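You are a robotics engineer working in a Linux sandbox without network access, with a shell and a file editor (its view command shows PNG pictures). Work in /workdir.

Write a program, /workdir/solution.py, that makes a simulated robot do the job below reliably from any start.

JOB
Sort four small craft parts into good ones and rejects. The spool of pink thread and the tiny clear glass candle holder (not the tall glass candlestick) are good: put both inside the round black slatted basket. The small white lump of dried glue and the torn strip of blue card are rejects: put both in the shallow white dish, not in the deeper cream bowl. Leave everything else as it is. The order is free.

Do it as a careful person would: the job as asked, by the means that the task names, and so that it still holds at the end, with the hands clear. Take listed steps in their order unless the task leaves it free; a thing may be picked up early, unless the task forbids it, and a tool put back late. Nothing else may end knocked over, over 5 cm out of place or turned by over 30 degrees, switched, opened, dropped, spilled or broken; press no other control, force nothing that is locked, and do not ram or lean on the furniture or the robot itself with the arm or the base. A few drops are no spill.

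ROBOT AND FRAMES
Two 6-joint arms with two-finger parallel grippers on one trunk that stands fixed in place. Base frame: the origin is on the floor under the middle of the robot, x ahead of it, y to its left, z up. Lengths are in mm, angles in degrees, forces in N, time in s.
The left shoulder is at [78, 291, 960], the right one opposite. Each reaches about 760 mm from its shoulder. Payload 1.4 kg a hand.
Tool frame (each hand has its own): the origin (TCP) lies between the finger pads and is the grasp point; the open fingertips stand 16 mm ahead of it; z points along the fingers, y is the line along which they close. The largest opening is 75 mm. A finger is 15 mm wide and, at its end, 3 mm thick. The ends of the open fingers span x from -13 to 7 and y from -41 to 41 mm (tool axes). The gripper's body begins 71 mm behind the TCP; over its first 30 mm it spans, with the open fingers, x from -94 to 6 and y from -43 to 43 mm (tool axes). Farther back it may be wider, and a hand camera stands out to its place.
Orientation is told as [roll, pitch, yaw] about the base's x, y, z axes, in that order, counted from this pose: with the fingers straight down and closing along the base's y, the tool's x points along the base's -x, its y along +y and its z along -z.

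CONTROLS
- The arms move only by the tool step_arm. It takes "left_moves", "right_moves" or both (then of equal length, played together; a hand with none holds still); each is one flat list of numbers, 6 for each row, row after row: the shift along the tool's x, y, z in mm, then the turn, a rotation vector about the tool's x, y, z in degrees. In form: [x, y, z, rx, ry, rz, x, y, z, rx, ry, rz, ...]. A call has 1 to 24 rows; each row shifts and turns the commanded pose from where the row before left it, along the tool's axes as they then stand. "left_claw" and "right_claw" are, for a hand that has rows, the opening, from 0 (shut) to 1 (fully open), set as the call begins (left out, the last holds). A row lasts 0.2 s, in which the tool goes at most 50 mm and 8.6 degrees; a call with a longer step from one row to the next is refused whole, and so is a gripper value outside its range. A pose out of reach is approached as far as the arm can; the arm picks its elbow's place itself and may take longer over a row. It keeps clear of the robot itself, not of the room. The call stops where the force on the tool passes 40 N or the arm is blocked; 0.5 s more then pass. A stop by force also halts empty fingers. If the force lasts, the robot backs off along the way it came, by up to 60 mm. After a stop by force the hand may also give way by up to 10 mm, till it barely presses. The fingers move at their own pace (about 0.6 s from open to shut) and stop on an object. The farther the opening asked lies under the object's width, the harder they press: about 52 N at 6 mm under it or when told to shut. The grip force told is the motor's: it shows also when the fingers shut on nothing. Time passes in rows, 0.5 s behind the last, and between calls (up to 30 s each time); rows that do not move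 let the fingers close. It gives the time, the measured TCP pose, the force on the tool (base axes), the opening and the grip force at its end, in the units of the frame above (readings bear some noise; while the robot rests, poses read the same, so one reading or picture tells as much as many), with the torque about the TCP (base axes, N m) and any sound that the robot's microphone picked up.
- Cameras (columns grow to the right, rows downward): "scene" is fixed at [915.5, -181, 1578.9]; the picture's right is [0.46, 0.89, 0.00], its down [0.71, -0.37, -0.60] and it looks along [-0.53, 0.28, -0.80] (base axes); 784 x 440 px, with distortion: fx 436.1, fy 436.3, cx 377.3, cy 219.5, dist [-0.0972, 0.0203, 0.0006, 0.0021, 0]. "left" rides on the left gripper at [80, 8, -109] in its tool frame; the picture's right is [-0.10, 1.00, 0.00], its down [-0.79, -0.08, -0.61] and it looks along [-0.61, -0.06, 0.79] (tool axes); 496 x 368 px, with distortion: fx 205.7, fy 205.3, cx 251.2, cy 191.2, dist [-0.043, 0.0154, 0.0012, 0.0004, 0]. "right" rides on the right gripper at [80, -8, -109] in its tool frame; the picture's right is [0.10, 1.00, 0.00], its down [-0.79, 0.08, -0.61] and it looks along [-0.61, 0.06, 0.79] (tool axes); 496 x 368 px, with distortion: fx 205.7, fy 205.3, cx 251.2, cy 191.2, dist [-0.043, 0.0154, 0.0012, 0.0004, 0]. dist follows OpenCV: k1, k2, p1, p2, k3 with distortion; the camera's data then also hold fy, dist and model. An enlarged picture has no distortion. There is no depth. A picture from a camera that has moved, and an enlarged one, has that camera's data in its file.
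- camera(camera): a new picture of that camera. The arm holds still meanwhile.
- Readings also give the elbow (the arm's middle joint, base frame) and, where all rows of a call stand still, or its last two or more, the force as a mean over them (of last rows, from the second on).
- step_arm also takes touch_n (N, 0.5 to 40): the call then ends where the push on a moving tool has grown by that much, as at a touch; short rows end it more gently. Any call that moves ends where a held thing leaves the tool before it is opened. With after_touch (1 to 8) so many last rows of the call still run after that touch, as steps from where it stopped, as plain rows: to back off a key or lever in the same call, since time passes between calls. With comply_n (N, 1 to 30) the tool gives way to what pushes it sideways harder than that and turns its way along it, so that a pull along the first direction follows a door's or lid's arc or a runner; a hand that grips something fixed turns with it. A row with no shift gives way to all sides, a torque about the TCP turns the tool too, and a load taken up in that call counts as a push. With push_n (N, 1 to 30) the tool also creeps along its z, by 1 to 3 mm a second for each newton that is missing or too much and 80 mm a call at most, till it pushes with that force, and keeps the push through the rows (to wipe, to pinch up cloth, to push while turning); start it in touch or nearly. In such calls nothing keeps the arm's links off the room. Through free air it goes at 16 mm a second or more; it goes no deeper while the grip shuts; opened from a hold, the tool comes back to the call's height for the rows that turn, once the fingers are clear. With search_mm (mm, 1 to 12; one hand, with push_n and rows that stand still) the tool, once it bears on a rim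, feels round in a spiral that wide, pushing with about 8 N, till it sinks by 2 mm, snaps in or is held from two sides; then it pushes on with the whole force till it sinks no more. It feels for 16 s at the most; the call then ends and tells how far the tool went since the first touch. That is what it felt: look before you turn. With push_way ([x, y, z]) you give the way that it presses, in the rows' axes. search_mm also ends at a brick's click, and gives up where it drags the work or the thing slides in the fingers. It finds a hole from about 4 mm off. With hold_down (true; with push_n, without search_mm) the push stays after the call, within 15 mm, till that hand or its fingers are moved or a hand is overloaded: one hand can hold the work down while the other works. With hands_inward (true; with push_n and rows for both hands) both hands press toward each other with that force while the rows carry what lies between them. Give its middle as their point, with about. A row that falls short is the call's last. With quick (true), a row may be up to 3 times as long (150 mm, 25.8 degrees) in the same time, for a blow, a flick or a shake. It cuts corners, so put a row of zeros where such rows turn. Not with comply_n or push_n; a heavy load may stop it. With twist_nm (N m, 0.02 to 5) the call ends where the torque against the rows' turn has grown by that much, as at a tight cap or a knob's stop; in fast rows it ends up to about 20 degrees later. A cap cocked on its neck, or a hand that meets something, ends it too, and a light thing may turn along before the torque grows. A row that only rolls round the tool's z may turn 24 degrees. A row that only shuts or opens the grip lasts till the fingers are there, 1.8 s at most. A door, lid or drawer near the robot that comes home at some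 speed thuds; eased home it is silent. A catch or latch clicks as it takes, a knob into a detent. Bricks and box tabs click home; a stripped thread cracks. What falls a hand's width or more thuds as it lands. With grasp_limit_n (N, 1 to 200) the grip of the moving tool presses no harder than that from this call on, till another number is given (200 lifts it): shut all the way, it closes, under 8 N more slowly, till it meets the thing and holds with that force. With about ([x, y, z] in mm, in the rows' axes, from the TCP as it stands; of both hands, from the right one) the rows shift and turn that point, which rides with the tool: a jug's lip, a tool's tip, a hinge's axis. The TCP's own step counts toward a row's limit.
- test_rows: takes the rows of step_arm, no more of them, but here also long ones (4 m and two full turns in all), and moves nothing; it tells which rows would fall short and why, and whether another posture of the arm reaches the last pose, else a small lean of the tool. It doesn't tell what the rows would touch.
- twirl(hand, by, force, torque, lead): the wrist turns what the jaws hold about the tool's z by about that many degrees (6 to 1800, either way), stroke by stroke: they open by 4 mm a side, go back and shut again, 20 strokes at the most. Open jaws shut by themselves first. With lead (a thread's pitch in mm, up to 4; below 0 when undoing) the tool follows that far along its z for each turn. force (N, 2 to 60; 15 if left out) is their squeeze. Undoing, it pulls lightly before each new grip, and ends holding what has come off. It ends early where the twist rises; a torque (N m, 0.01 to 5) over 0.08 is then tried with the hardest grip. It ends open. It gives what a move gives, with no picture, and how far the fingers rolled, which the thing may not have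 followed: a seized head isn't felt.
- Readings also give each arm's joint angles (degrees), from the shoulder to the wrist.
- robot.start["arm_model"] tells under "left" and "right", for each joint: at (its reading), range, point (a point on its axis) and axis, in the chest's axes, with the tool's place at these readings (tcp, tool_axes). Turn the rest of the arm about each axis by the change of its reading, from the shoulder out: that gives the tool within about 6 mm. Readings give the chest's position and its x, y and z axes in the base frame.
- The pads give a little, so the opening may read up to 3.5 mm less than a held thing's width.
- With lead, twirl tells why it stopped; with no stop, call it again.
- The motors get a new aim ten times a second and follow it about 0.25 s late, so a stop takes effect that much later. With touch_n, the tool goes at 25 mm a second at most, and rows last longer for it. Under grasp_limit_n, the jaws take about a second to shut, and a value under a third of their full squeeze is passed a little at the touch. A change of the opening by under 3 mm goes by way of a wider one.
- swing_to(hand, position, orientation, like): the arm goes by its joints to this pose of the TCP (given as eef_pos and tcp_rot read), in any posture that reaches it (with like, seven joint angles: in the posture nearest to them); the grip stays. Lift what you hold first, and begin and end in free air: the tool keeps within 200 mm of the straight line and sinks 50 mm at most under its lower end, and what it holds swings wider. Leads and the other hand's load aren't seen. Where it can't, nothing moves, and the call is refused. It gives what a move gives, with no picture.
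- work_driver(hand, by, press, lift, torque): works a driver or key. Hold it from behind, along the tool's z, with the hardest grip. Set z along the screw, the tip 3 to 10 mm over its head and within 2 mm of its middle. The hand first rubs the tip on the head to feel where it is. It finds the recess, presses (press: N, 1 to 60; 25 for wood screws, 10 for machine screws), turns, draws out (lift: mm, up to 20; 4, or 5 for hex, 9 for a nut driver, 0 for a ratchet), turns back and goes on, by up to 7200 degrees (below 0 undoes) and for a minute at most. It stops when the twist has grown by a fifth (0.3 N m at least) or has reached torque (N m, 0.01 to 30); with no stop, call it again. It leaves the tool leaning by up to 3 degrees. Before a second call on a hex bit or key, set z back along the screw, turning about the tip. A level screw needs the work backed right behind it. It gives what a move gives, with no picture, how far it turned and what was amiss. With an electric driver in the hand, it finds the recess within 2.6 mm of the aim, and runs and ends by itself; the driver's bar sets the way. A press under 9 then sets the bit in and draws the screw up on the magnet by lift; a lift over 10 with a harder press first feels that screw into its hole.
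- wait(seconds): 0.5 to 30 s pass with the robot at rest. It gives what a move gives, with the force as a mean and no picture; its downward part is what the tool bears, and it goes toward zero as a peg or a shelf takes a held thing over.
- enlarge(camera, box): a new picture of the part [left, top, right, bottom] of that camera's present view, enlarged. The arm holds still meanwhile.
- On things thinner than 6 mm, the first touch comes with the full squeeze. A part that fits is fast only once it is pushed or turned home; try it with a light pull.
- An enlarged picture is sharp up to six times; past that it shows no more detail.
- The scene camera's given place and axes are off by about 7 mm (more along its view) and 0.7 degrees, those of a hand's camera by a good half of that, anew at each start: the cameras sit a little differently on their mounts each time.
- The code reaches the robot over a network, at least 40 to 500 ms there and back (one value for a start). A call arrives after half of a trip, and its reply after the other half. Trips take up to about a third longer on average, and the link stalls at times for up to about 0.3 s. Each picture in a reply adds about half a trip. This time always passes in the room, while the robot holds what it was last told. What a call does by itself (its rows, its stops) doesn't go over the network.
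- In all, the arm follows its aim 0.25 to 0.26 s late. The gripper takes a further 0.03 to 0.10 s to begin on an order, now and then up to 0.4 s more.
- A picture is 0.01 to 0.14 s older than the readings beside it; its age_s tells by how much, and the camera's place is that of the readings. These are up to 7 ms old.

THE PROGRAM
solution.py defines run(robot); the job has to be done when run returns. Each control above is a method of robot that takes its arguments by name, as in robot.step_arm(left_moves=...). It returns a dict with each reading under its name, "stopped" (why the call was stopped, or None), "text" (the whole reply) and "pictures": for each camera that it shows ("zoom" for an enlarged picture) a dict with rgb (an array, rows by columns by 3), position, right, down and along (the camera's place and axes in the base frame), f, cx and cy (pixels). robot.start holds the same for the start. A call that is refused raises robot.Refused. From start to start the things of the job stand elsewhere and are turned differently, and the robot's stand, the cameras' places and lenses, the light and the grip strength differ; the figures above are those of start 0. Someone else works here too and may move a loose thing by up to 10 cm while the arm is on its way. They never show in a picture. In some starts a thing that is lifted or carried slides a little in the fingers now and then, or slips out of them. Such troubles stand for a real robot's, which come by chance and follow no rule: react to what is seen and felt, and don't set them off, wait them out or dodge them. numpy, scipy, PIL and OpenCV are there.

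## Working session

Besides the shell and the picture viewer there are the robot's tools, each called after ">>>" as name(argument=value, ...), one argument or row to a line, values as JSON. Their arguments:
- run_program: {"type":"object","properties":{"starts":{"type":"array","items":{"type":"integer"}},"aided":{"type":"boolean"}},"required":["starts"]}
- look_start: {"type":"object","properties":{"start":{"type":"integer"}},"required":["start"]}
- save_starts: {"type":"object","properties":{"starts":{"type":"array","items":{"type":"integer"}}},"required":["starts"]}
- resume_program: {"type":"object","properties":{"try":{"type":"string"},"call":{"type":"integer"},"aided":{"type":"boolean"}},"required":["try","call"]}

Start 0 reads:
time: 0.0
left_eef_pos: [287.7, 172.3, 1016.9]
left_tcp_rot: [0.3, -0.4, 0.0]
left_wrist_force: [0.5, 0.1, 0.0]
left_wrist_torque: [0.01, 0.01, -0.01]
left_finger_gap: 75.0
left_grip_force: 0.2
left_joint angles: [25.4, 6.4, 0.0, 89.3, 84.0, 90.4, 25.4]
left_elbow: [104.9, 278.8, 1221.9]
right_eef_pos: [252.6, -101.3, 1017.1]
right_tcp_rot: [0.5, 0.0, 0.2]
right_wrist_force: [0.1, -0.1, -0.2]
right_wrist_torque: [0.01, -0.03, -0.03]
right_finger_gap: 75.0
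right_grip_force: 0.1
right_joint angles: [39.8, 8.3, 0.0, 87.2, 84.2, 89.6, 39.6]
right_elbow: [104.9, -262.9, 1221.1]
chest position: [0.2, 0.0, 960.0]
chest axes: [[1.0, 0.0, 0.0], [0.0, 1.0, 0.0], [0.0, 0.0, 1.0]]
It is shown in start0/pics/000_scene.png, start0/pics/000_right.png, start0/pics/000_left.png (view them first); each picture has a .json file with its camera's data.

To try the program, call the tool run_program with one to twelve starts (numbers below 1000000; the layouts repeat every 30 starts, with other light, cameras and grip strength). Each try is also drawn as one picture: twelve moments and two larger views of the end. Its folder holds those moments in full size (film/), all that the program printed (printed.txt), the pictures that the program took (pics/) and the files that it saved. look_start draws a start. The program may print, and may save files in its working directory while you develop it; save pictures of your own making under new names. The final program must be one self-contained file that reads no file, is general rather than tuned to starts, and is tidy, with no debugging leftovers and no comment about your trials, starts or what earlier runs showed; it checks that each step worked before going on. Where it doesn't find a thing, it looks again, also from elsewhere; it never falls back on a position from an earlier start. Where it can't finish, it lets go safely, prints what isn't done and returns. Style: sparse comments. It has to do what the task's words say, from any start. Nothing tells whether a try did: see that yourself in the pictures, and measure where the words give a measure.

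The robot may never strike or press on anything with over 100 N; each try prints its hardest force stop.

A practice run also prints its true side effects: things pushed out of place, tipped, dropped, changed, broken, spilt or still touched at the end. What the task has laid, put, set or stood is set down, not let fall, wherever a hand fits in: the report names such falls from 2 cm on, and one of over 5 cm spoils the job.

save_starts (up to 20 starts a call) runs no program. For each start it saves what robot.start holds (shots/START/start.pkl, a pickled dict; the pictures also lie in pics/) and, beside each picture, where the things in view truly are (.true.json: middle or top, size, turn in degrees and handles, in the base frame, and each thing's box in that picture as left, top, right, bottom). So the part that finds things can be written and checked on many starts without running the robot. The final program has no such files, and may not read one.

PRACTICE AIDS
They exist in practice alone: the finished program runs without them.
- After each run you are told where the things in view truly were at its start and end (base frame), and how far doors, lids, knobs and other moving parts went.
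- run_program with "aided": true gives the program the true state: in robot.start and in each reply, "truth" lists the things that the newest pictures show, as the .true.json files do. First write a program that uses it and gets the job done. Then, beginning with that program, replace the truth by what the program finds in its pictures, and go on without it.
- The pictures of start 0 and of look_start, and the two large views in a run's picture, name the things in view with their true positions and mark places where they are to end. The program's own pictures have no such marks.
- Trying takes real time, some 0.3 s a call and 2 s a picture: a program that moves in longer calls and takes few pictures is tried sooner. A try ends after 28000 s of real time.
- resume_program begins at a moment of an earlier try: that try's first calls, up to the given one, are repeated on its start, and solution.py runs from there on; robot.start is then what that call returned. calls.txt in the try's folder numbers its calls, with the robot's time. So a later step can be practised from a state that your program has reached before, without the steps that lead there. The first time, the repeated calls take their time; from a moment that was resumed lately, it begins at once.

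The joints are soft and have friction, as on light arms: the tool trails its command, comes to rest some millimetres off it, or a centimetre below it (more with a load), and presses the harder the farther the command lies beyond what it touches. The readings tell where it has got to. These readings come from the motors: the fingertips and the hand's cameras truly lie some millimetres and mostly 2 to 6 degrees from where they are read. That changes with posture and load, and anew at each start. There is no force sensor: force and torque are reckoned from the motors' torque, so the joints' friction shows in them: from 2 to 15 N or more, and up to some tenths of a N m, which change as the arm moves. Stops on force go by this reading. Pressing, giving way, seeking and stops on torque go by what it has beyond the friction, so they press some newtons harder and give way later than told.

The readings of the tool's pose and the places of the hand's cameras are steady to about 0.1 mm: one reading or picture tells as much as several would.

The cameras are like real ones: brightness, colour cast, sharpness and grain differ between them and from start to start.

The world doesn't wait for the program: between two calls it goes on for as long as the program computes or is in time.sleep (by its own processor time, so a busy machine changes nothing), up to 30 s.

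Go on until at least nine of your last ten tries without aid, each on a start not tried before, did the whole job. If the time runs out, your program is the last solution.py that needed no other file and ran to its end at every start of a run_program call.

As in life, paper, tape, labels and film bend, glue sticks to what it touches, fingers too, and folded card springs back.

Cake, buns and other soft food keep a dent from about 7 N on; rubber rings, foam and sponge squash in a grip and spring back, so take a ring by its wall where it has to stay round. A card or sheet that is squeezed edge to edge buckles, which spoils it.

```bash
cd /workdir; ls -laR . | head -50; cat start0/pics/*.json; nproc; free -g; python3 -c "import cv2, scipy, numpy; print(cv2.__version__, scipy.__version__, numpy.__version__)"; pip list 2>/dev/null
```

```text
.:
total 16
drwxr-xr-x  4 agent agent 4096 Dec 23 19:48 .
drwxr-xr-x 22 root  root  4096 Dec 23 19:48 ..
drwxr-xr-x  2 agent agent 4096 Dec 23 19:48 pics
drwxr-xr-x  3 agent agent 4096 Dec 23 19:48 start0

./pics:
total 8
drwxr-xr-x 2 agent agent 4096 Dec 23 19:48 .
drwxr-xr-x 4 agent agent 4096 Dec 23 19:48 ..

./start0:
total 12
drwxr-xr-x 3 agent agent 4096 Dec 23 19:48 .
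drwxr-xr-x 4 agent agent 4096 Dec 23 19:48 ..
drwxr-xr-x 2 agent agent 4096 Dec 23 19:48 pics

./start0/pics:
total 1048
drwxr-xr-x 2 agent agent   4096 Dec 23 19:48 .
drwxr-xr-x 3 agent agent   4096 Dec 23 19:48 ..
-rw-r--r-- 1 agent agent    274 Jan  1  1970 000_left.json
-rw-r--r-- 1 agent agent 278323 Jan  1  1970 000_left.png
-rw-r--r-- 1 agent agent    272 Jan  1  1970 000_right.json
-rw-r--r-- 1 agent agent 291672 Jan  1  1970 000_right.png
-rw-r--r-- 1 agent agent    273 Jan  1  1970 000_scene.json
-rw-r--r-- 1 agent agent 475827 Jan  1  1970 000_scene.png
{"position": [207.8, 179.9, 1124.9], "right": [0.0966, 0.9953, 0.0056], "down": [0.7833, -0.0795, 0.6166], "along": [0.6142, -0.0552, -0.7872], "f": 205.7, "cx": 251.2, "cy": 191.2, "fy": 205.3, "dist": [-0.043, 0.0154, 0.0012, 0.0004, 0], "model": "radial", "age_s": 0.024}{"position": [171.8, -110.5, 1125.5], "right": [-0.1025, 0.9947, 0.0083], "down": [0.7865, 0.076, 0.6129], "along": [0.609, 0.0693, -0.7901], "f": 205.7, "cx": 251.2, "cy": 191.2, "fy": 205.3, "dist": [-0.043, 0.0154, 0.0012, 0.0004, 0], "model": "radial", "age_s": 0.036}{"position": [915.5, -181.0, 1578.9], "right": [0.4589, 0.8885, 0.0], "down": [0.7106, -0.367, -0.6003], "along": [-0.5333, 0.2755, -0.7998], "f": 436.1, "cx": 377.3, "cy": 219.5, "fy": 436.3, "dist": [-0.0972, 0.0203, 0.0006, 0.0021, 0], "model": "radial", "age_s": 0.015}2
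               total        used        free      shared  buff/cache   available
Mem:               3           0           3           0           0           3
Swap:              0           0           0
4.12.0 1.16.1 2.3.5
```

View /workdir/start0/pics/000_scene.png

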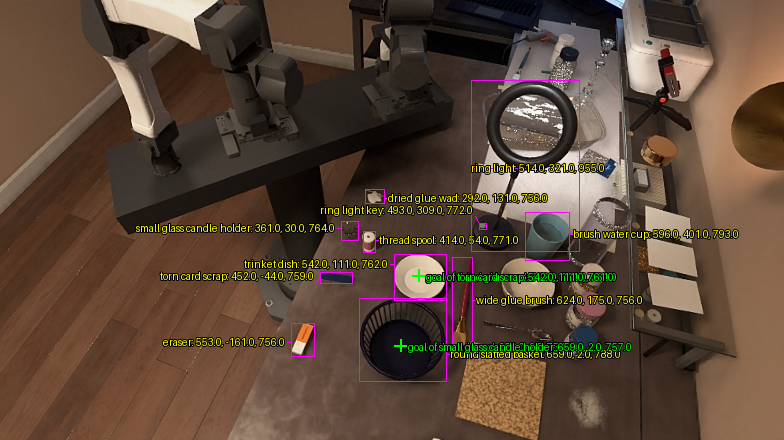

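View /workdir/start0/pics/000_right.png

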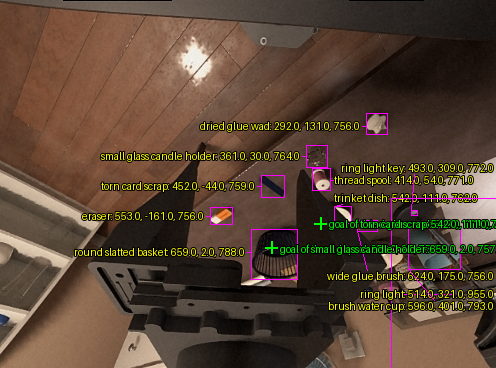

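View /workdir/start0/pics/000_left.png

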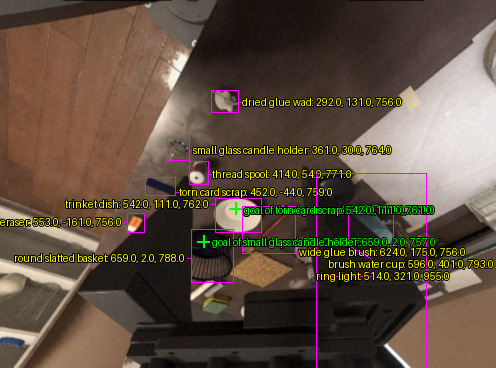

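>>> save_starts(
  starts=[0,1,2,3,4,5,6,7,8,9,10,11,12,13,14,15,16,17,18,19],
)

```text
shots/0: start.pkl, pics/000_scene.true.json, pics/000_right.true.json, pics/000_left.true.json
shots/1: start.pkl, pics/000_scene.true.json, pics/000_right.true.json, pics/000_left.true.json
shots/2: start.pkl, pics/000_scene.true.json, pics/000_right.true.json, pics/000_left.true.json
shots/3: start.pkl, pics/000_scene.true.json, pics/000_right.true.json, pics/000_left.true.json
shots/4: start.pkl, pics/000_scene.true.json, pics/000_right.true.json, pics/000_left.true.json
shots/5: start.pkl, pics/000_scene.true.json, pics/000_right.true.json, pics/000_left.true.json
shots/6: start.pkl, pics/000_scene.true.json, pics/000_right.true.json, pics/000_left.true.json
shots/7: start.pkl, pics/000_scene.true.json, pics/000_right.true.json, pics/000_left.true.json
shots/8: start.pkl, pics/000_scene.true.json, pics/000_right.true.json, pics/000_left.true.json
shots/9: start.pkl, pics/000_scene.true.json, pics/000_right.true.json, pics/000_left.true.json
shots/10: start.pkl, pics/000_scene.true.json, pics/000_right.true.json, pics/000_left.true.json
shots/11: start.pkl, pics/000_scene.true.json, pics/000_right.true.json, pics/000_left.true.json
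shots/12: start.pkl, pics/000_scene.true.json, pics/000_right.true.json, pics/000_left.true.json
shots/13: start.pkl, pics/000_scene.true.json, pics/000_right.true.json, pics/000_left.true.json
shots/14: start.pkl, pics/000_scene.true.json, pics/000_right.true.json, pics/000_left.true.json
shots/15: start.pkl, pics/000_scene.true.json, pics/000_right.true.json, pics/000_left.true.json
shots/16: start.pkl, pics/000_scene.true.json, pics/000_right.true.json, pics/000_left.true.json
shots/17: start.pkl, pics/000_scene.true.json, pics/000_right.true.json, pics/000_left.true.json
shots/18: start.pkl, pics/000_scene.true.json, pics/000_right.true.json, pics/000_left.true.json
shots/19: start.pkl, pics/000_scene.true.json, pics/000_right.true.json, pics/000_left.true.json
```

>>> save_starts(
  starts=[20,21,22,23,24,25,26,27,28,29,30,31,32,33,34,35,36,37,38,39],
)

```text
shots/20: start.pkl, pics/000_scene.true.json, pics/000_right.true.json, pics/000_left.true.json
shots/21: start.pkl, pics/000_scene.true.json, pics/000_right.true.json, pics/000_left.true.json
shots/22: start.pkl, pics/000_scene.true.json, pics/000_right.true.json, pics/000_left.true.json
shots/23: start.pkl, pics/000_scene.true.json, pics/000_right.true.json, pics/000_left.true.json
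shots/24: start.pkl, pics/000_scene.true.json, pics/000_right.true.json, pics/000_left.true.json
shots/25: start.pkl, pics/000_scene.true.json, pics/000_right.true.json, pics/000_left.true.json
shots/26: start.pkl, pics/000_scene.true.json, pics/000_right.true.json, pics/000_left.true.json
shots/27: start.pkl, pics/000_scene.true.json, pics/000_right.true.json, pics/000_left.true.json
shots/28: start.pkl, pics/000_scene.true.json, pics/000_right.true.json, pics/000_left.true.json
shots/29: start.pkl, pics/000_scene.true.json, pics/000_right.true.json, pics/000_left.true.json
shots/30: start.pkl, pics/000_scene.true.json, pics/000_right.true.json, pics/000_left.true.json
shots/31: start.pkl, pics/000_scene.true.json, pics/000_right.true.json, pics/000_left.true.json
shots/32: start.pkl, pics/000_scene.true.json, pics/000_right.true.json, pics/000_left.true.json
shots/33: start.pkl, pics/000_scene.true.json, pics/000_right.true.json, pics/000_left.true.json
shots/34: start.pkl, pics/000_scene.true.json, pics/000_right.true.json, pics/000_left.true.json
shots/35: start.pkl, pics/000_scene.true.json, pics/000_right.true.json, pics/000_left.true.json
shots/36: start.pkl, pics/000_scene.true.json, pics/000_right.true.json, pics/000_left.true.json
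shots/37: start.pkl, pics/000_scene.true.json, pics/000_right.true.json, pics/000_left.true.json
shots/38: start.pkl, pics/000_scene.true.json, pics/000_right.true.json, pics/000_left.true.json
shots/39: start.pkl, pics/000_scene.true.json, pics/000_right.true.json, pics/000_left.true.json
```

```bash
cd /workdir; cat > summ.py <<'E'
import json,pickle,glob,sys
import numpy as np
for s in range(40):
    st=pickle.load(open(f'shots/{s}/start.pkl','rb'))
    T={}
    for c in ['scene','left','right']:
        for t in json.load(open(f'shots/{s}/pics/000_{c}.true.json'))['things']:
            T.setdefault(t['name'],t)
    p=st['pictures']['scene']
    print(s,'L',st['left_eef_pos'],'R',st['right_eef_pos'],'cam',p['position'],p['along'],p['f'],p['rgb'].shape)
    if s<31:
      for n,t in T.items():
        if 'size' in t: print('    ',n,t['centre'],t['size'],t['yaw'],t['tilt'],t['foot_top_z'])
E
python3 summ.py | head -150
```

```text
0 L [287.7, 172.3, 1016.9] R [252.6, -101.3, 1017.1] cam [ 915.5 -181.  1578.9] [-0.5333  0.2755 -0.7998] 436.1 (440, 784, 3)
     thread spool [414.0, 54.0, 771.0] [28.0, 28.0, 43.0] 78.0 0 [750.0, 793.0]
     round slatted basket [659.0, 2.0, 788.0] [161.0, 161.0, 76.0] -45.0 0 [750.0, 826.0]
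     small glass candle holder [361.0, 30.0, 764.0] [32.0, 30.0, 28.0] 104.0 0 [750.0, 778.0]
     dried glue wad [292.0, 131.0, 756.0] [34.0, 40.0, 20.0] -29.0 19 [738.0, 774.0]
     trinket dish [542.0, 111.0, 762.0] [110.0, 110.0, 24.0] -141.0 0 [750.0, 774.0]
     torn card scrap [452.0, -44.0, 759.0] [69.0, 18.0, 18.0] 53.0 0 [750.0, 767.0]
     ring light [514.0, 321.0, 955.0] [109.0, 158.0, 411.0] -45.0 0 [750.0, 1161.0]
     eraser [553.0, -161.0, 756.0] [62.0, 22.0, 12.0] -45.0 0 [750.0, 762.0]
     wide glue brush [624.0, 175.0, 756.0] [212.0, 27.0, 12.0] -41.0 0 [750.0, 762.0]
     brush water cup [596.0, 401.0, 793.0] [80.0, 78.0, 85.0] -45.0 0 [750.0, 835.0]
1 L [267.8, 46.9, 1017.0] R [225.4, -500.6, 1014.4] cam [ 709.2 -667.9 1613.2] [-0.2237  0.6241 -0.7486] 561.6 (440, 784, 3)
     thread spool [526.0, -233.0, 771.0] [28.0, 28.0, 43.0] 47.0 0 [750.0, 793.0]
     round slatted basket [695.0, -104.0, 788.0] [161.0, 161.0, 76.0] -45.0 0 [750.0, 826.0]
     small glass candle holder [445.0, -55.0, 764.0] [32.0, 30.0, 28.0] -125.0 0 [750.0, 778.0]
     dried glue wad [429.0, -118.0, 756.0] [34.0, 40.0, 20.0] -54.0 19 [738.0, 774.0]
     trinket dish [567.0, 14.0, 762.0] [110.0, 110.0, 24.0] 65.0 0 [750.0, 774.0]
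     torn card scrap [478.0, -165.0, 759.0] [69.0, 18.0, 18.0] -8.0 0 [750.0, 767.0]
     ring light [549.0, 215.0, 955.0] [109.0, 158.0, 411.0] -45.0 0 [750.0, 1161.0]
2 L [258.1, 91.1, 1016.9] R [255.3, -99.2, 1016.7] cam [1197.6 -162.4 1419.4] [-0.7367  0.138  -0.662 ] 476.5 (440, 784, 3)
     thread spool [620.0, 25.0, 771.0] [28.0, 28.0, 43.0] -1.0 0 [750.0, 793.0]
     round slatted basket [737.0, -133.0, 788.0] [161.0, 161.0, 76.0] -36.0 0 [750.0, 826.0]
     small glass candle holder [562.0, -70.0, 764.0] [32.0, 30.0, 28.0] 128.0 0 [750.0, 778.0]
     dried glue wad [374.0, 104.0, 756.0] [34.0, 40.0, 20.0] 69.0 19 [738.0, 774.0]
     trinket dish [512.0, 52.0, 762.0] [110.0, 110.0, 24.0] -44.0 0 [750.0, 774.0]
     torn card scrap [440.0, -98.0, 759.0] [69.0, 18.0, 18.0] -23.0 0 [750.0, 767.0]
     ring light [585.0, 251.0, 955.0] [109.0, 158.0, 411.0] -45.0 0 [750.0, 1161.0]
3 L [263.4, 70.2, 1018.2] R [305.8, -137.3, 1016.5] cam [ 992.3  -16.7 1560.7] [-0.5904  0.0017 -0.8071] 436.2 (440, 784, 3)
     thread spool [532.0, -126.0, 771.0] [28.0, 28.0, 43.0] -67.0 0 [750.0, 793.0]
     round slatted basket [684.0, -102.0, 788.0] [161.0, 161.0, 76.0] -44.0 0 [750.0, 826.0]
     small glass candle holder [558.0, -33.0, 764.0] [32.0, 30.0, 28.0] -120.0 0 [750.0, 778.0]
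     dried glue wad [380.0, -35.0, 756.0] [34.0, 40.0, 20.0] -145.0 19 [738.0, 774.0]
     trinket dish [476.0, 131.0, 762.0] [110.0, 110.0, 24.0] 138.0 0 [750.0, 774.0]
     torn card scrap [489.0, -40.0, 759.0] [69.0, 18.0, 18.0] 146.0 0 [750.0, 767.0]
     ring light [549.0, 286.0, 955.0] [109.0, 158.0, 411.0] -45.0 0 [750.0, 1161.0]
     eraser [589.0, -196.0, 756.0] [62.0, 22.0, 12.0] -45.0 0 [750.0, 762.0]
4 L [260.3, 83.6, 1016.7] R [252.1, -108.9, 1016.7] cam [ 947.9  -48.4 1542.7] [-0.5654  0.0447 -0.8236] 508.1 (440, 784, 3)
     thread spool [371.0, -30.0, 771.0] [28.0, 28.0, 43.0] 83.0 0 [750.0, 793.0]
     round slatted basket [624.0, -33.0, 788.0] [161.0, 161.0, 76.0] -45.0 0 [750.0, 826.0]
     small glass candle holder [395.0, -80.0, 764.0] [32.0, 30.0, 28.0] 160.0 0 [750.0, 778.0]
     dried glue wad [382.0, 52.0, 756.0] [34.0, 40.0, 20.0] -34.0 19 [738.0, 774.0]
     trinket dish [475.0, 115.0, 762.0] [110.0, 110.0, 24.0] -45.0 0 [750.0, 774.0]
     torn card scrap [503.0, -112.0, 759.0] [69.0, 18.0, 18.0] 42.0 0 [750.0, 767.0]
     ring light [479.0, 286.0, 955.0] [109.0, 158.0, 411.0] -45.0 0 [750.0, 1161.0]
     eraser [518.0, -196.0, 756.0] [62.0, 22.0, 12.0] -45.0 0 [750.0, 762.0]
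     wide glue brush [589.0, 139.0, 756.0] [212.0, 27.0, 12.0] -41.0 0 [750.0, 762.0]
5 L [261.9, 79.4, 1017.4] R [281.5, -178.2, 1016.5] cam [1061.9 -402.1 1369.2] [-0.7115  0.3704 -0.5972] 491.4 (440, 784, 3)
     thread spool [400.0, -74.0, 771.0] [28.0, 28.0, 43.0] -156.0 0 [750.0, 793.0]
     round slatted basket [653.0, -133.0, 788.0] [161.0, 161.0, 76.0] 54.0 0 [750.0, 826.0]
     small glass candle holder [533.0, 24.0, 764.0] [32.0, 30.0, 28.0] 17.0 0 [750.0, 778.0]
     dried glue wad [282.0, -15.0, 756.0] [34.0, 40.0, 20.0] -125.0 19 [738.0, 774.0]
     trinket dish [395.0, 101.0, 762.0] [110.0, 110.0, 24.0] 149.0 0 [750.0, 774.0]
     torn card scrap [467.0, -153.0, 759.0] [69.0, 18.0, 18.0] -171.0 0 [750.0, 767.0]
     ring light [514.0, 251.0, 955.0] [109.0, 158.0, 411.0] -45.0 0 [750.0, 1161.0]
     eraser [553.0, -231.0, 756.0] [62.0, 22.0, 12.0] -45.0 0 [750.0, 762.0]
6 L [264.7, 69.9, 1017.1] R [303.8, -135.7, 1017.2] cam [1024.6  -26.4 1471.3] [-0.687  -0.0064 -0.7266] 477.8 (440, 784, 3)
     thread spool [525.0, -106.0, 771.0] [28.0, 28.0, 43.0] -164.0 0 [750.0, 793.0]
     round slatted basket [624.0, -33.0, 788.0] [161.0, 161.0, 76.0] -45.0 0 [750.0, 826.0]
     small glass candle holder [446.0, -114.0, 764.0] [32.0, 30.0, 28.0] -129.0 0 [750.0, 778.0]
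     dried glue wad [279.0, 65.0, 756.0] [34.0, 40.0, 20.0] -47.0 19 [738.0, 774.0]
     trinket dish [480.0, 66.0, 762.0] [110.0, 110.0, 24.0] 129.0 0 [750.0, 774.0]
     torn card scrap [383.0, -44.0, 759.0] [69.0, 18.0, 18.0] -26.0 0 [750.0, 767.0]
     ring light [479.0, 286.0, 955.0] [109.0, 158.0, 411.0] -45.0 0 [750.0, 1161.0]
     eraser [518.0, -196.0, 756.0] [62.0, 22.0, 12.0] -45.0 0 [750.0, 762.0]
     wide glue brush [589.0, 139.0, 756.0] [212.0, 27.0, 12.0] -41.0 0 [750.0, 762.0]
7 L [302.6, 143.0, 1017.1] R [268.0, -454.3, 1014.2] cam [ 571.8 -569.4 1632.8] [-0.1707  0.6377 -0.7511] 561.6 (440, 784, 3)
     thread spool [414.0, -74.0, 771.0] [28.0, 28.0, 43.0] -111.0 0 [750.0, 793.0]
     round slatted basket [624.0, -34.0, 788.0] [161.0, 161.0, 76.0] -45.0 0 [750.0, 826.0]
     small glass candle holder [470.0, -45.0, 764.0] [32.0, 30.0, 28.0] 99.0 0 [750.0, 778.0]
     dried glue wad [319.0, 119.0, 756.0] [34.0, 40.0, 20.0] 76.0 19 [738.0, 774.0]
     trinket dish [491.0, 102.0, 762.0] [110.0, 110.0, 24.0] 143.0 0 [750.0, 774.0]
     torn card scrap [370.0, 36.0, 759.0] [69.0, 18.0, 18.0] 30.0 0 [750.0, 767.0]
     ring light [479.0, 286.0, 955.0] [109.0, 158.0, 411.0] -45.0 0 [750.0, 1161.0]
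     wide glue brush [589.0, 139.0, 756.0] [212.0, 27.0, 12.0] -41.0 0 [750.0, 762.0]
     brush water cup [561.0, 366.0, 793.0] [80.0, 78.0, 85.0] -45.0 0 [750.0, 835.0]
     bead bowl [629.0, 262.0, 773.0] [112.0, 109.0, 46.0] -45.0 0 [750.0, 796.0]
     eraser [518.0, -196.0, 756.0] [62.0, 22.0, 12.0] -45.0 0 [750.0, 762.0]
8 L [267.2, 61.7, 1017.6] R [275.8, -187.3, 1016.9] cam [1015.6 -129.6 1658.7] [-0.5052  0.0718 -0.86  ] 423.8 (440, 784, 3)
     thread spool [583.0, -173.0, 771.0] [28.0, 28.0, 43.0] -31.0 0 [750.0, 793.0]
     round slatted basket [762.0, -179.0, 788.0] [161.0, 161.0, 76.0] 132.0 0 [750.0, 826.0]
     small glass candle holder [438.0, -46.0, 764.0] [32.0, 30.0, 28.0] 10.0 0 [750.0, 778.0]
     dried glue wad [319.0, 77.0, 756.0] [34.0, 40.0, 20.0] -89.0 19 [738.0, 774.0]
     trinket dish [593.0, 58.0, 762.0] [110.0, 110.0, 24.0] 112.0 0 [750.0, 774.0]
     torn card scrap [547.0, -101.0, 759.0] [69.0, 18.0, 18.0] -137.0 0 [750.0, 767.0]
     ring light [585.0, 251.0, 955.0] [109.0, 158.0, 411.0] -45.0 0 [750.0, 1161.0]
     eraser [624.0, -231.0, 756.0] [62.0, 22.0, 12.0] -45.0 0 [750.0, 762.0]
9 L [257.3, 93.3, 1016.6] R [299.3, -147.5, 1017.0] cam [ 969.8  211.5 1571.9] [-0.5268 -0.2746 -0.8045] 501.6 (440, 784, 3)
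     thread spool [496.0, -24.0, 771.0] [28.0, 28.0, 43.0] -40.0 0 [750.0, 793.0]
     round slatted basket [730.0, -69.0, 788.0] [161.0, 161.0, 76.0] -45.0 0 [750.0, 826.0]
     small glass candle holder [442.0, 33.0, 764.0] [32.0, 30.0, 28.0] 62.0 0 [750.0, 778.0]
     dried glue wad [396.0, -45.0, 756.0] [34.0, 40.0, 20.0] 81.0 19 [738.0, 774.0]
     trinket dish [582.0, 80.0, 762.0] [110.0, 110.0, 24.0] -45.0 0 [750.0, 774.0]
     torn card scrap [489.0, -123.0, 759.0] [69.0, 18.0, 18.0] -125.0 0 [750.0, 767.0]
     ring light [585.0, 251.0, 955.0] [109.0, 158.0, 411.0] -45.0 0 [750.0, 1161.0]
     eraser [624.0, -231.0, 756.0] [62.0, 22.0, 12.0] -45.0 0 [750.0, 762.0]
10 L [284.3, 172.4, 1016.8] R [254.7, -98.0, 1016.3] cam [ 937.5  -20.2 1569.4] [-0.5777  0.0638 -0.8137] 429.7 (440, 784, 3)
     thread spool [485.0, 19.0, 771.0] [28.0, 28.0, 43.0] -154.0 0 [750.0, 793.0]
     round slatted basket [638.0, -22.0, 788.0] [161.0, 161.0, 76.0] 44.0 0 [750.0, 826.0]
     small glass candle holder [447.0, 91.0, 764.0] [32.0, 30.0, 28.0] 147.0 0 [750.0, 778.0]
     dried glue wad [325.0, 48.0, 756.0] [34.0, 40.0, 20.0] 144.0 19 [738.0, 774.0]
     trinket dish [511.0, 150.0, 762.0] [110.0, 110.0, 24.0] -45.0 0 [750.0, 774.0]
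     torn card scrap [501.0, -74.0, 759.0] [69.0, 18.0, 18.0] 156.0 0 [750.0, 767.0]
     ring light [514.0, 321.0, 955.0] [109.0, 158.0, 411.0] -45.0 0 [750.0, 1161.0]
     eraser [553.0, -161.0, 756.0] [62.0, 22.0, 12.0] -45.0 0 [750.0, 762.0]
     wide glue brush [624.0, 175.0, 756.0] [212.0, 27.0, 12.0] -41.0 0 [750.0, 762.0]
     brush water cup [596.0, 401.0, 793.0] [80.0, 78.0, 85.0] -45.0 0 [750.0, 835.0]
11 L [257.1, 90.9, 1017.5] R [304.7, -135.3, 1016.6] cam [1030.4 -232.1 1564.6] [-0.5627  0.2142 -0.7984] 442.4 (440, 784, 3)
     thread spool [622.0, 39.0, 771.0] [28.0, 28.0, 43.0] 33.0 0 [750.0, 793.0]
     round slatted basket [765.0, -34.0, 788.0] [161.0, 161.0, 76.0] -45.0 0 [750.0, 826.0]
     small glass candle holder [624.0, -76.0, 764.0] [32.0, 30.0, 28.0] -144.0 0 [750.0, 778.0]
     dried glue wad [435.0, 13.0, 756.0] [34.0, 40.0, 20.0] 150.0 19 [738.0, 774.0]
     trinket dish [509.0, 113.0, 762.0] [110.0, 110.0, 24.0] 11.0 0 [750.0, 774.0]
     torn card scrap [574.0, -142.0, 759.0] [69.0, 18.0, 18.0] 24.0 0 [750.0, 767.0]
     ring light [620.0, 286.0, 955.0] [109.0, 158.0, 411.0] -45.0 0 [750.0, 1161.0]
     eraser [659.0, -196.0, 756.0] [62.0, 22.0, 12.0] -45.0 0 [750.0, 762.0]
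12 L [259.1, 85.5, 1016.2] R [252.3, -106.5, 1016.5] cam [ 302.  -568.2 1579.1] [ 0.2176  0.6262 -0.7487] 561.6 (440, 784, 3)
     thread spool [453.0, -29.0, 771.0] [28.0, 28.0, 43.0] -110.0 0 [750.0, 793.0]
     round slatted basket [708.0, -121.0, 788.0] [161.0, 161.0, 76.0] -35.0 0 [750.0, 826.0]
     small glass candle holder [500.0, 26.0, 764.0] [32.0, 30.0, 28.0] -4.0 0 [750.0, 778.0]
     dried glue wad [418.0, 84.0, 756.0] [34.0, 40.0, 20.0] 178.0 19 [738.0, 774.0]
     trinket dish [579.0, 84.0, 762.0] [110.0, 110.0, 24.0] -36.0 0 [750.0, 774.0]
     torn card scrap [460.0, -96.0, 759.0] [69.0, 18.0, 18.0] 24.0 0 [750.0, 767.0]
     ring light [549.0, 286.0, 955.0] [109.0, 158.0, 411.0] -45.0 0 [750.0, 1161.0]
     eraser [589.0, -196.0, 756.0] [62.0, 22.0, 12.0] -45.0 0 [750.0, 762.0]
13 L [256.9, 90.5, 1017.6] R [261.4, -461.2, 1013.9] cam [ 526.3 -512.5 1693.9] [-0.1241  0.5569 -0.8212] 561.6 (440, 784, 3)
     thread spool [449.0, -153.0, 771.0] [28.0, 28.0, 43.0] 107.0 0 [750.0, 793.0]
     round slatted basket [624.0, -33.0, 788.0] [161.0, 161.0, 76.0] -45.0 0 [750.0, 826.0]
     small glass candle holder [359.0, 17.0, 764.0] [32.0, 30.0, 28.0] 135.0 0 [750.0, 778.0]
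     dried glue wad [309.0, 146.0, 756.0] [34.0, 40.0, 20.0] -42.0 19 [738.0, 774.0]
     trinket dish [489.0, 99.0, 762.0] [110.0, 110.0, 24.0] -127.0 0 [750.0, 774.0]
     torn card scrap [403.0, -75.0, 759.0] [69.0, 18.0, 18.0] -124.0 0 [750.0, 767.0]
     ring light [479.0, 286.0, 955.0] [109.0, 158.0, 411.0] -45.0 0 [750.0, 1161.0]
     wide glue brush [589.0, 139.0, 756.0] [212.0, 27.0, 12.0] -41.0 0 [750.0, 762.0]
14 L [253.2, 104.7, 1016.4] R [256.3, -95.1, 1017.2] cam [ 861.6 -264.6 1644.5] [-0.433   0.3022 -0.8492] 414.0 (440, 784, 3)
     thread spool [571.0, 16.0, 771.0] [28.0, 28.0, 43.0] -138.0 0 [750.0, 793.0]
     round slatted basket [675.0, -99.0, 788.0] [161.0, 161.0, 76.0] 121.0 0 [750.0, 826.0]
     small glass candle holder [432.0, 70.0, 764.0] [32.0, 30.0, 28.0] 12.0 0 [750.0, 778.0]
     dried glue wad [322.0, 154.0, 756.0] [34.0, 40.0, 20.0] -83.0 19 [738.0, 774.0]
     trinket dish [546.0, 115.0, 762.0] [110.0, 110.0, 24.0] -45.0 0 [750.0, 774.0]
     torn card scrap [497.0, -63.0, 759.0] [69.0, 18.0, 18.0] 160.0 0 [750.0, 767.0]
     ring light [549.0, 286.0, 955.0] [109.0, 158.0, 411.0] -45.0 0 [750.0, 1161.0]
     eraser [589.0, -196.0, 756.0] [62.0, 22.0, 12.0] -45.0 0 [750.0, 762.0]
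15 L [259.7, 86.4, 1017.6] R [297.3, -158.9, 1019.8] cam [1159.2  -35.  1458.6] [-0.7343 -0.0669 -0.6755] 468.1 (440, 784, 3)
     thread spool [570.0, -126.0, 771.0] [28.0, 28.0, 43.0] 106.0 0 [750.0, 793.0]
     round slatted basket [700.0, -202.0, 788.0] [161.0, 161.0, 76.0] 117.0 0 [750.0, 826.0]
     small glass candle holder [417.0, 13.0, 764.0] [32.0, 30.0, 28.0] -118.0 0 [750.0, 778.0]
     dried glue wad [329.0, 29.0, 756.0] [34.0, 40.0, 20.0] 161.0 19 [738.0, 774.0]
     trinket dish [564.0, 12.0, 762.0] [110.0, 110.0, 24.0] -138.0 0 [750.0, 774.0]
     torn card scrap [347.0, -91.0, 759.0] [69.0, 18.0, 18.0] 142.0 0 [750.0, 767.0]
     ring light [549.0, 215.0, 955.0] [109.0, 158.0, 411.0] -45.0 0 [750.0, 1161.0]Traceback (most recent call last):
  File "/workdir/summ.py", line 13, in <module>
    if 'size' in t: print('    ',n,t['centre'],t['size'],t['yaw'],t['tilt'],t['foot_top_z'])
                    ~~~~~^^^^^^^^^^^^^^^^^^^^^^^^^^^^^^^^^^^^^^^^^^^^^^^^^^^^^^^^^^^^^^^^^^^
BrokenPipeError: [Errno 32] Broken pipe
```

```bash
cd /workdir; mkdir -p v; cat > mont.py <<'E'
import pickle,cv2,numpy as np,sys
def load(s): return pickle.load(open(f'shots/{s}/start.pkl','rb'))
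for k in range(0,30,6):
    ims=[]
    for s in range(k,k+6):
        im=load(s)['pictures']['scene']['rgb'][:,:,::-1].copy()
        cv2.putText(im,str(s),(5,25),0,0.8,(0,255,255),2)
        ims.append(im)
    cv2.imwrite(f'v/m{k}.png',np.vstack([np.hstack(ims[i:i+2]) for i in (0,2,4)]))
E
python3 mont.py; python3 summ.py | tail -n +150 | grep -v -e eraser -e brush | cut -c1-130
```

```text
     ring light [549.0, 215.0, 955.0] [109.0, 158.0, 411.0] -45.0 0 [750.0, 1161.0]
16 L [262.2, 71.5, 1018.1] R [283.0, -175.4, 1016.4] cam [ 892.2 -376.5 1681.5] [-0.3853  0.3479 -0.8547] 429.9 (440, 784, 3)
     thread spool [576.0, -105.0, 771.0] [28.0, 28.0, 43.0] 118.0 0 [750.0, 793.0]
     round slatted basket [747.0, -146.0, 788.0] [161.0, 161.0, 76.0] -171.0 0 [750.0, 826.0]
     small glass candle holder [606.0, 12.0, 764.0] [32.0, 30.0, 28.0] 122.0 0 [750.0, 778.0]
     dried glue wad [330.0, 28.0, 756.0] [34.0, 40.0, 20.0] -152.0 19 [738.0, 774.0]
     trinket dish [430.0, 115.0, 762.0] [110.0, 110.0, 24.0] -134.0 0 [750.0, 774.0]
     torn card scrap [457.0, -128.0, 759.0] [69.0, 18.0, 18.0] -40.0 0 [750.0, 767.0]
     ring light [549.0, 286.0, 955.0] [109.0, 158.0, 411.0] -45.0 0 [750.0, 1161.0]
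17 L [259.3, 87.9, 1017.1] R [255.6, -99.4, 1016.5] cam [1110.1   41.4 1528. ] [-0.6451 -0.1167 -0.7551] 458.4 (440, 784, 3)
     thread spool [493.0, -30.0, 771.0] [28.0, 28.0, 43.0] -117.0 0 [750.0, 793.0]
     round slatted basket [727.0, -145.0, 788.0] [161.0, 161.0, 76.0] 23.0 0 [750.0, 826.0]
     small glass candle holder [619.0, -28.0, 764.0] [32.0, 30.0, 28.0] -84.0 0 [750.0, 778.0]
     dried glue wad [413.0, 2.0, 756.0] [34.0, 40.0, 20.0] -92.0 19 [738.0, 774.0]
     trinket dish [462.0, 87.0, 762.0] [110.0, 110.0, 24.0] -46.0 0 [750.0, 774.0]
     torn card scrap [548.0, -80.0, 759.0] [69.0, 18.0, 18.0] 72.0 0 [750.0, 767.0]
     ring light [549.0, 286.0, 955.0] [109.0, 158.0, 411.0] -45.0 0 [750.0, 1161.0]
18 L [258.0, 91.5, 1017.0] R [237.5, -490.8, 1015.8] cam [ 986.7  208.3 1440.8] [-0.6791 -0.3151 -0.663 ] 516.4 (440, 784, 3)
     thread spool [505.0, -212.0, 771.0] [28.0, 28.0, 43.0] 147.0 0 [750.0, 793.0]
     round slatted basket [617.0, -130.0, 788.0] [161.0, 161.0, 76.0] -39.0 0 [750.0, 826.0]
     small glass candle holder [497.0, -76.0, 764.0] [32.0, 30.0, 28.0] -45.0 0 [750.0, 778.0]
     dried glue wad [339.0, 79.0, 756.0] [34.0, 40.0, 20.0] 131.0 19 [738.0, 774.0]
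     trinket dish [470.0, 47.0, 762.0] [110.0, 110.0, 24.0] 101.0 0 [750.0, 774.0]
     torn card scrap [395.0, -121.0, 759.0] [69.0, 18.0, 18.0] -77.0 0 [750.0, 767.0]
     ring light [549.0, 215.0, 955.0] [109.0, 158.0, 411.0] -45.0 0 [750.0, 1161.0]
19 L [304.6, 137.5, 1016.9] R [264.6, -61.6, 1017.7] cam [ 481.4  548.6 1611.2] [-0.0397 -0.5898 -0.8066] 561.6 (440, 784, 3)
     thread spool [479.0, 33.0, 771.0] [28.0, 28.0, 43.0] -93.0 0 [750.0, 793.0]
     round slatted basket [730.0, 2.0, 788.0] [161.0, 161.0, 76.0] -45.0 0 [750.0, 826.0]
     small glass candle holder [540.0, -18.0, 764.0] [32.0, 30.0, 28.0] -52.0 0 [750.0, 778.0]
     dried glue wad [371.0, 93.0, 756.0] [34.0, 40.0, 20.0] -23.0 19 [738.0, 774.0]
     trinket dish [474.0, 185.0, 762.0] [110.0, 110.0, 24.0] -138.0 0 [750.0, 774.0]
     torn card scrap [490.0, -66.0, 759.0] [69.0, 18.0, 18.0] -178.0 0 [750.0, 767.0]
     ring light [585.0, 321.0, 955.0] [109.0, 158.0, 411.0] -45.0 0 [750.0, 1161.0]
20 L [294.1, 157.3, 1016.9] R [302.7, -148.4, 1020.0] cam [1105.2  112.3 1479.3] [-0.6916 -0.1481 -0.7069] 507.9 (440, 784, 3)
     thread spool [590.0, -39.0, 771.0] [28.0, 28.0, 43.0] -83.0 0 [750.0, 793.0]
     round slatted basket [693.0, -113.0, 788.0] [161.0, 161.0, 76.0] 41.0 0 [750.0, 826.0]
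     small glass candle holder [470.0, 45.0, 764.0] [32.0, 30.0, 28.0] -57.0 0 [750.0, 778.0]
     dried glue wad [274.0, 84.0, 756.0] [34.0, 40.0, 20.0] -86.0 19 [738.0, 774.0]
     trinket dish [546.0, 115.0, 762.0] [110.0, 110.0, 24.0] -45.0 0 [750.0, 774.0]
     torn card scrap [476.0, -73.0, 759.0] [69.0, 18.0, 18.0] -111.0 0 [750.0, 767.0]
     ring light [549.0, 286.0, 955.0] [109.0, 158.0, 411.0] -45.0 0 [750.0, 1161.0]
21 L [297.6, 149.6, 1017.0] R [249.9, -110.8, 1016.2] cam [ 934.1 -361.5 1597.9] [-0.4968  0.3583 -0.7904] 425.3 (440, 784, 3)
     thread spool [661.0, 17.0, 771.0] [28.0, 28.0, 43.0] 129.0 0 [750.0, 793.0]
     round slatted basket [744.0, -93.0, 788.0] [161.0, 161.0, 76.0] -135.0 0 [750.0, 826.0]
     small glass candle holder [441.0, -10.0, 764.0] [32.0, 30.0, 28.0] 145.0 0 [750.0, 778.0]
     dried glue wad [318.0, 147.0, 756.0] [34.0, 40.0, 20.0] 169.0 19 [738.0, 774.0]
     trinket dish [464.0, 101.0, 762.0] [110.0, 110.0, 24.0] -132.0 0 [750.0, 774.0]
     torn card scrap [513.0, -127.0, 759.0] [69.0, 18.0, 18.0] -108.0 0 [750.0, 767.0]
     ring light [549.0, 286.0, 955.0] [109.0, 158.0, 411.0] -45.0 0 [750.0, 1161.0]
22 L [256.9, 88.6, 1017.1] R [296.3, -151.9, 1016.9] cam [1061.8   74.6 1583.9] [-0.5596 -0.0986 -0.8229] 466.8 (440, 784, 3)
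     thread spool [641.0, 18.0, 771.0] [28.0, 28.0, 43.0] 64.0 0 [750.0, 793.0]
     round slatted basket [765.0, -33.0, 788.0] [161.0, 161.0, 76.0] -45.0 0 [750.0, 826.0]
     small glass candle holder [651.0, -109.0, 764.0] [32.0, 30.0, 28.0] 67.0 0 [750.0, 778.0]
     dried glue wad [392.0, 60.0, 756.0] [34.0, 40.0, 20.0] -11.0 19 [738.0, 774.0]
     trinket dish [545.0, 69.0, 762.0] [110.0, 110.0, 24.0] -31.0 0 [750.0, 774.0]
     torn card scrap [514.0, -33.0, 759.0] [69.0, 18.0, 18.0] -54.0 0 [750.0, 767.0]
     ring light [620.0, 286.0, 955.0] [109.0, 158.0, 411.0] -45.0 0 [750.0, 1161.0]
23 L [261.5, 79.6, 1019.4] R [298.7, -147.2, 1017.6] cam [1156.4  117.  1426.4] [-0.7272 -0.1555 -0.6686] 506.4 (440, 784, 3)
     thread spool [618.0, -113.0, 771.0] [28.0, 28.0, 43.0] 47.0 0 [750.0, 793.0]
     round slatted basket [730.0, -69.0, 788.0] [161.0, 161.0, 76.0] -45.0 0 [750.0, 826.0]
     small glass candle holder [601.0, -31.0, 764.0] [32.0, 30.0, 28.0] -23.0 0 [750.0, 778.0]
     dried glue wad [350.0, 32.0, 756.0] [34.0, 40.0, 20.0] 104.0 19 [738.0, 774.0]
     trinket dish [582.0, 80.0, 762.0] [110.0, 110.0, 24.0] -45.0 0 [750.0, 774.0]
     torn card scrap [488.0, -92.0, 759.0] [69.0, 18.0, 18.0] 104.0 0 [750.0, 767.0]
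     ring light [585.0, 251.0, 955.0] [109.0, 158.0, 411.0] -45.0 0 [750.0, 1161.0]
24 L [299.1, 144.9, 1017.3] R [250.0, -110.7, 1016.3] cam [1123.5 -193.1 1576.1] [-0.5904  0.1834 -0.786 ] 412.7 (440, 784, 3)
     thread spool [682.0, 11.0, 771.0] [28.0, 28.0, 43.0] -100.0 0 [750.0, 793.0]
     round slatted basket [793.0, -120.0, 788.0] [161.0, 161.0, 76.0] 146.0 0 [750.0, 826.0]
     small glass candle holder [453.0, 50.0, 764.0] [32.0, 30.0, 28.0] -142.0 0 [750.0, 778.0]
     dried glue wad [428.0, 150.0, 756.0] [34.0, 40.0, 20.0] -149.0 19 [738.0, 774.0]
     trinket dish [617.0, 115.0, 762.0] [110.0, 110.0, 24.0] -45.0 0 [750.0, 774.0]
     torn card scrap [595.0, -64.0, 759.0] [69.0, 18.0, 18.0] 15.0 0 [750.0, 767.0]
     ring light [620.0, 286.0, 955.0] [109.0, 158.0, 411.0] -45.0 0 [750.0, 1161.0]
25 L [261.6, 81.8, 1017.1] R [257.7, -465.5, 1014.8] cam [1329.3 -646.4 1675.6] [-0.6874  0.3503 -0.6362] 561.6 (440, 784, 3)
     thread spool [485.0, -151.0, 771.0] [28.0, 28.0, 43.0] 163.0 0 [750.0, 793.0]
     round slatted basket [728.0, -111.0, 788.0] [161.0, 161.0, 76.0] 152.0 0 [750.0, 826.0]
     small glass candle holder [630.0, 45.0, 764.0] [32.0, 30.0, 28.0] 44.0 0 [750.0, 778.0]
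     dried glue wad [441.0, 20.0, 756.0] [34.0, 40.0, 20.0] -41.0 19 [738.0, 774.0]
     trinket dish [546.0, 115.0, 762.0] [110.0, 110.0, 24.0] -45.0 0 [750.0, 774.0]
     torn card scrap [574.0, 3.0, 759.0] [69.0, 18.0, 18.0] -136.0 0 [750.0, 767.0]
     ring light [549.0, 286.0, 955.0] [109.0, 158.0, 411.0] -45.0 0 [750.0, 1161.0]
26 L [253.9, 99.0, 1017.3] R [253.5, -475.9, 1015.3] cam [1168.1 -369.4 1406.5] [-0.748   0.1891 -0.6362] 482.1 (440, 784, 3)
     thread spool [529.0, -184.0, 771.0] [28.0, 28.0, 43.0] 158.0 0 [750.0, 793.0]
     round slatted basket [730.0, -150.0, 788.0] [161.0, 161.0, 76.0] -126.0 0 [750.0, 826.0]
     small glass candle holder [454.0, 20.0, 764.0] [32.0, 30.0, 28.0] -113.0 0 [750.0, 778.0]
     dried glue wad [441.0, 86.0, 756.0] [34.0, 40.0, 20.0] -140.0 19 [738.0, 774.0]
     trinket dish [595.0, 53.0, 762.0] [110.0, 110.0, 24.0] -20.0 0 [750.0, 774.0]
     torn card scrap [414.0, -19.0, 759.0] [69.0, 18.0, 18.0] -49.0 0 [750.0, 767.0]
     ring light [585.0, 251.0, 955.0] [109.0, 158.0, 411.0] -45.0 0 [750.0, 1161.0]
27 L [260.5, 84.9, 1016.6] R [277.1, -186.1, 1016.9] cam [1178.2  -79.  1403.1] [-0.762   0.0278 -0.6469] 473.4 (440, 784, 3)
     thread spool [649.0, -148.0, 771.0] [28.0, 28.0, 43.0] 67.0 0 [750.0, 793.0]
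     round slatted basket [730.0, -69.0, 788.0] [161.0, 161.0, 76.0] -45.0 0 [750.0, 826.0]
     small glass candle holder [440.0, -96.0, 764.0] [32.0, 30.0, 28.0] 57.0 0 [750.0, 778.0]
     dried glue wad [408.0, 5.0, 756.0] [34.0, 40.0, 20.0] -69.0 19 [738.0, 774.0]
     trinket dish [590.0, 60.0, 762.0] [110.0, 110.0, 24.0] 32.0 0 [750.0, 774.0]
     torn card scrap [506.0, -123.0, 759.0] [69.0, 18.0, 18.0] -42.0 0 [750.0, 767.0]
     ring light [585.0, 251.0, 955.0] [109.0, 158.0, 411.0] -45.0 0 [750.0, 1161.0]
28 L [263.9, 74.6, 1017.2] R [290.0, -164.5, 1016.9] cam [1074.8  286.  1476.3] [-0.608  -0.3549 -0.7102] 516.6 (440, 784, 3)
     thread spool [574.0, -119.0, 771.0] [28.0, 28.0, 43.0] 121.0 0 [750.0, 793.0]
     round slatted basket [765.0, -33.0, 788.0] [161.0, 161.0, 76.0] -45.0 0 [750.0, 826.0]
     small glass candle holder [649.0, -120.0, 764.0] [32.0, 30.0, 28.0] -139.0 0 [750.0, 778.0]
     dried glue wad [505.0, -78.0, 756.0] [34.0, 40.0, 20.0] -38.0 19 [738.0, 774.0]
     trinket dish [632.0, 88.0, 762.0] [110.0, 110.0, 24.0] 35.0 0 [750.0, 774.0]
     torn card scrap [527.0, 28.0, 759.0] [69.0, 18.0, 18.0] 42.0 0 [750.0, 767.0]
     ring light [620.0, 286.0, 955.0] [109.0, 158.0, 411.0] -45.0 0 [750.0, 1161.0]
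29 L [299.6, 143.9, 1016.9] R [306.0, -135.9, 1017.1] cam [ 277.8  658.6 1547.6] [ 0.1811 -0.7347 -0.6538] 546.1 (440, 784, 3)
     thread spool [621.0, -82.0, 771.0] [28.0, 28.0, 43.0] -31.0 0 [750.0, 793.0]
     round slatted basket [803.0, -115.0, 788.0] [161.0, 161.0, 76.0] -164.0 0 [750.0, 826.0]
     small glass candle holder [485.0, 115.0, 764.0] [32.0, 30.0, 28.0] -129.0 0 [750.0, 778.0]
     dried glue wad [363.0, 153.0, 756.0] [34.0, 40.0, 20.0] 24.0 19 [738.0, 774.0]
     trinket dish [597.0, 35.0, 762.0] [110.0, 110.0, 24.0] -121.0 0 [750.0, 774.0]
     torn card scrap [534.0, -57.0, 759.0] [69.0, 18.0, 18.0] 149.0 0 [750.0, 767.0]
     ring light [585.0, 321.0, 955.0] [109.0, 158.0, 411.0] -45.0 0 [750.0, 1161.0]
30 L [286.5, 169.5, 1017.1] R [263.0, -76.3, 1016.9] cam [1066.5 -401.6 1834. ] [-0.5155  0.3754 -0.7703] 561.6 (440, 784, 3)
     thread spool [414.0, 55.0, 771.0] [28.0, 28.0, 43.0] 78.0 0 [750.0, 793.0]
     round slatted basket [659.0, 2.0, 788.0] [161.0, 161.0, 76.0] -45.0 0 [750.0, 826.0]
     small glass candle holder [361.0, 31.0, 764.0] [32.0, 30.0, 28.0] 104.0 0 [750.0, 778.0]
     dried glue wad [292.0, 131.0, 756.0] [34.0, 40.0, 20.0] -29.0 19 [738.0, 774.0]
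     trinket dish [542.0, 111.0, 762.0] [110.0, 110.0, 24.0] -141.0 0 [750.0, 774.0]
     torn card scrap [452.0, -44.0, 759.0] [69.0, 18.0, 18.0] 53.0 0 [750.0, 767.0]
     ring light [514.0, 321.0, 955.0] [109.0, 158.0, 411.0] -45.0 0 [750.0, 1161.0]
31 L [263.8, 73.0, 1016.9] R [224.8, -500.1, 1015.6] cam [1159.7 -170.  1392.7] [-0.7681 -0.0302 -0.6396] 499.8 (440, 784, 3)
32 L [298.3, 145.6, 1017.3] R [294.2, -155.6, 1016.9] cam [ 962.3 -631.6 1372.8] [-0.485   0.6726 -0.5589] 561.6 (440, 784, 3)
33 L [306.0, 132.7, 1017.3] R [250.1, -473.2, 1016.8] cam [ 978.6 -301.6 1583.6] [-0.5396  0.2897 -0.7905] 477.8 (440, 784, 3)
34 L [261.6, 79.6, 1016.9] R [252.3, -107.4, 1016.5] cam [ 644.7 -665.2 1357.9] [-0.2622  0.8029 -0.5353] 561.6 (440, 784, 3)
35 L [261.8, 72.0, 1017.5] R [279.9, -180.5, 1016.7] cam [ 918.2 -139.4 1624.6] [-0.528   0.1122 -0.8418] 401.8 (440, 784, 3)
36 L [255.5, 95.4, 1017.2] R [250.8, -472.7, 1015.3] cam [1092.1  -96.5 1380. ] [-0.7784 -0.0787 -0.6228] 477.3 (440, 784, 3)
37 L [304.6, 134.9, 1017.5] R [301.9, -148.6, 1020.3] cam [ 711.4 -636.4 1344.1] [-0.3424  0.7883 -0.5112] 561.6 (440, 784, 3)
38 L [268.8, 53.3, 1017.9] R [242.9, -484.6, 1014.6] cam [ 180.5 -710.3 1691.7] [ 0.2511  0.6449 -0.7219] 561.6 (440, 784, 3)
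39 L [254.4, 97.4, 1016.6] R [299.5, -147.1, 1017.1] cam [1083.3  -11.6 1522.3] [-0.6477 -0.0154 -0.7617] 436.2 (440, 784, 3)
```

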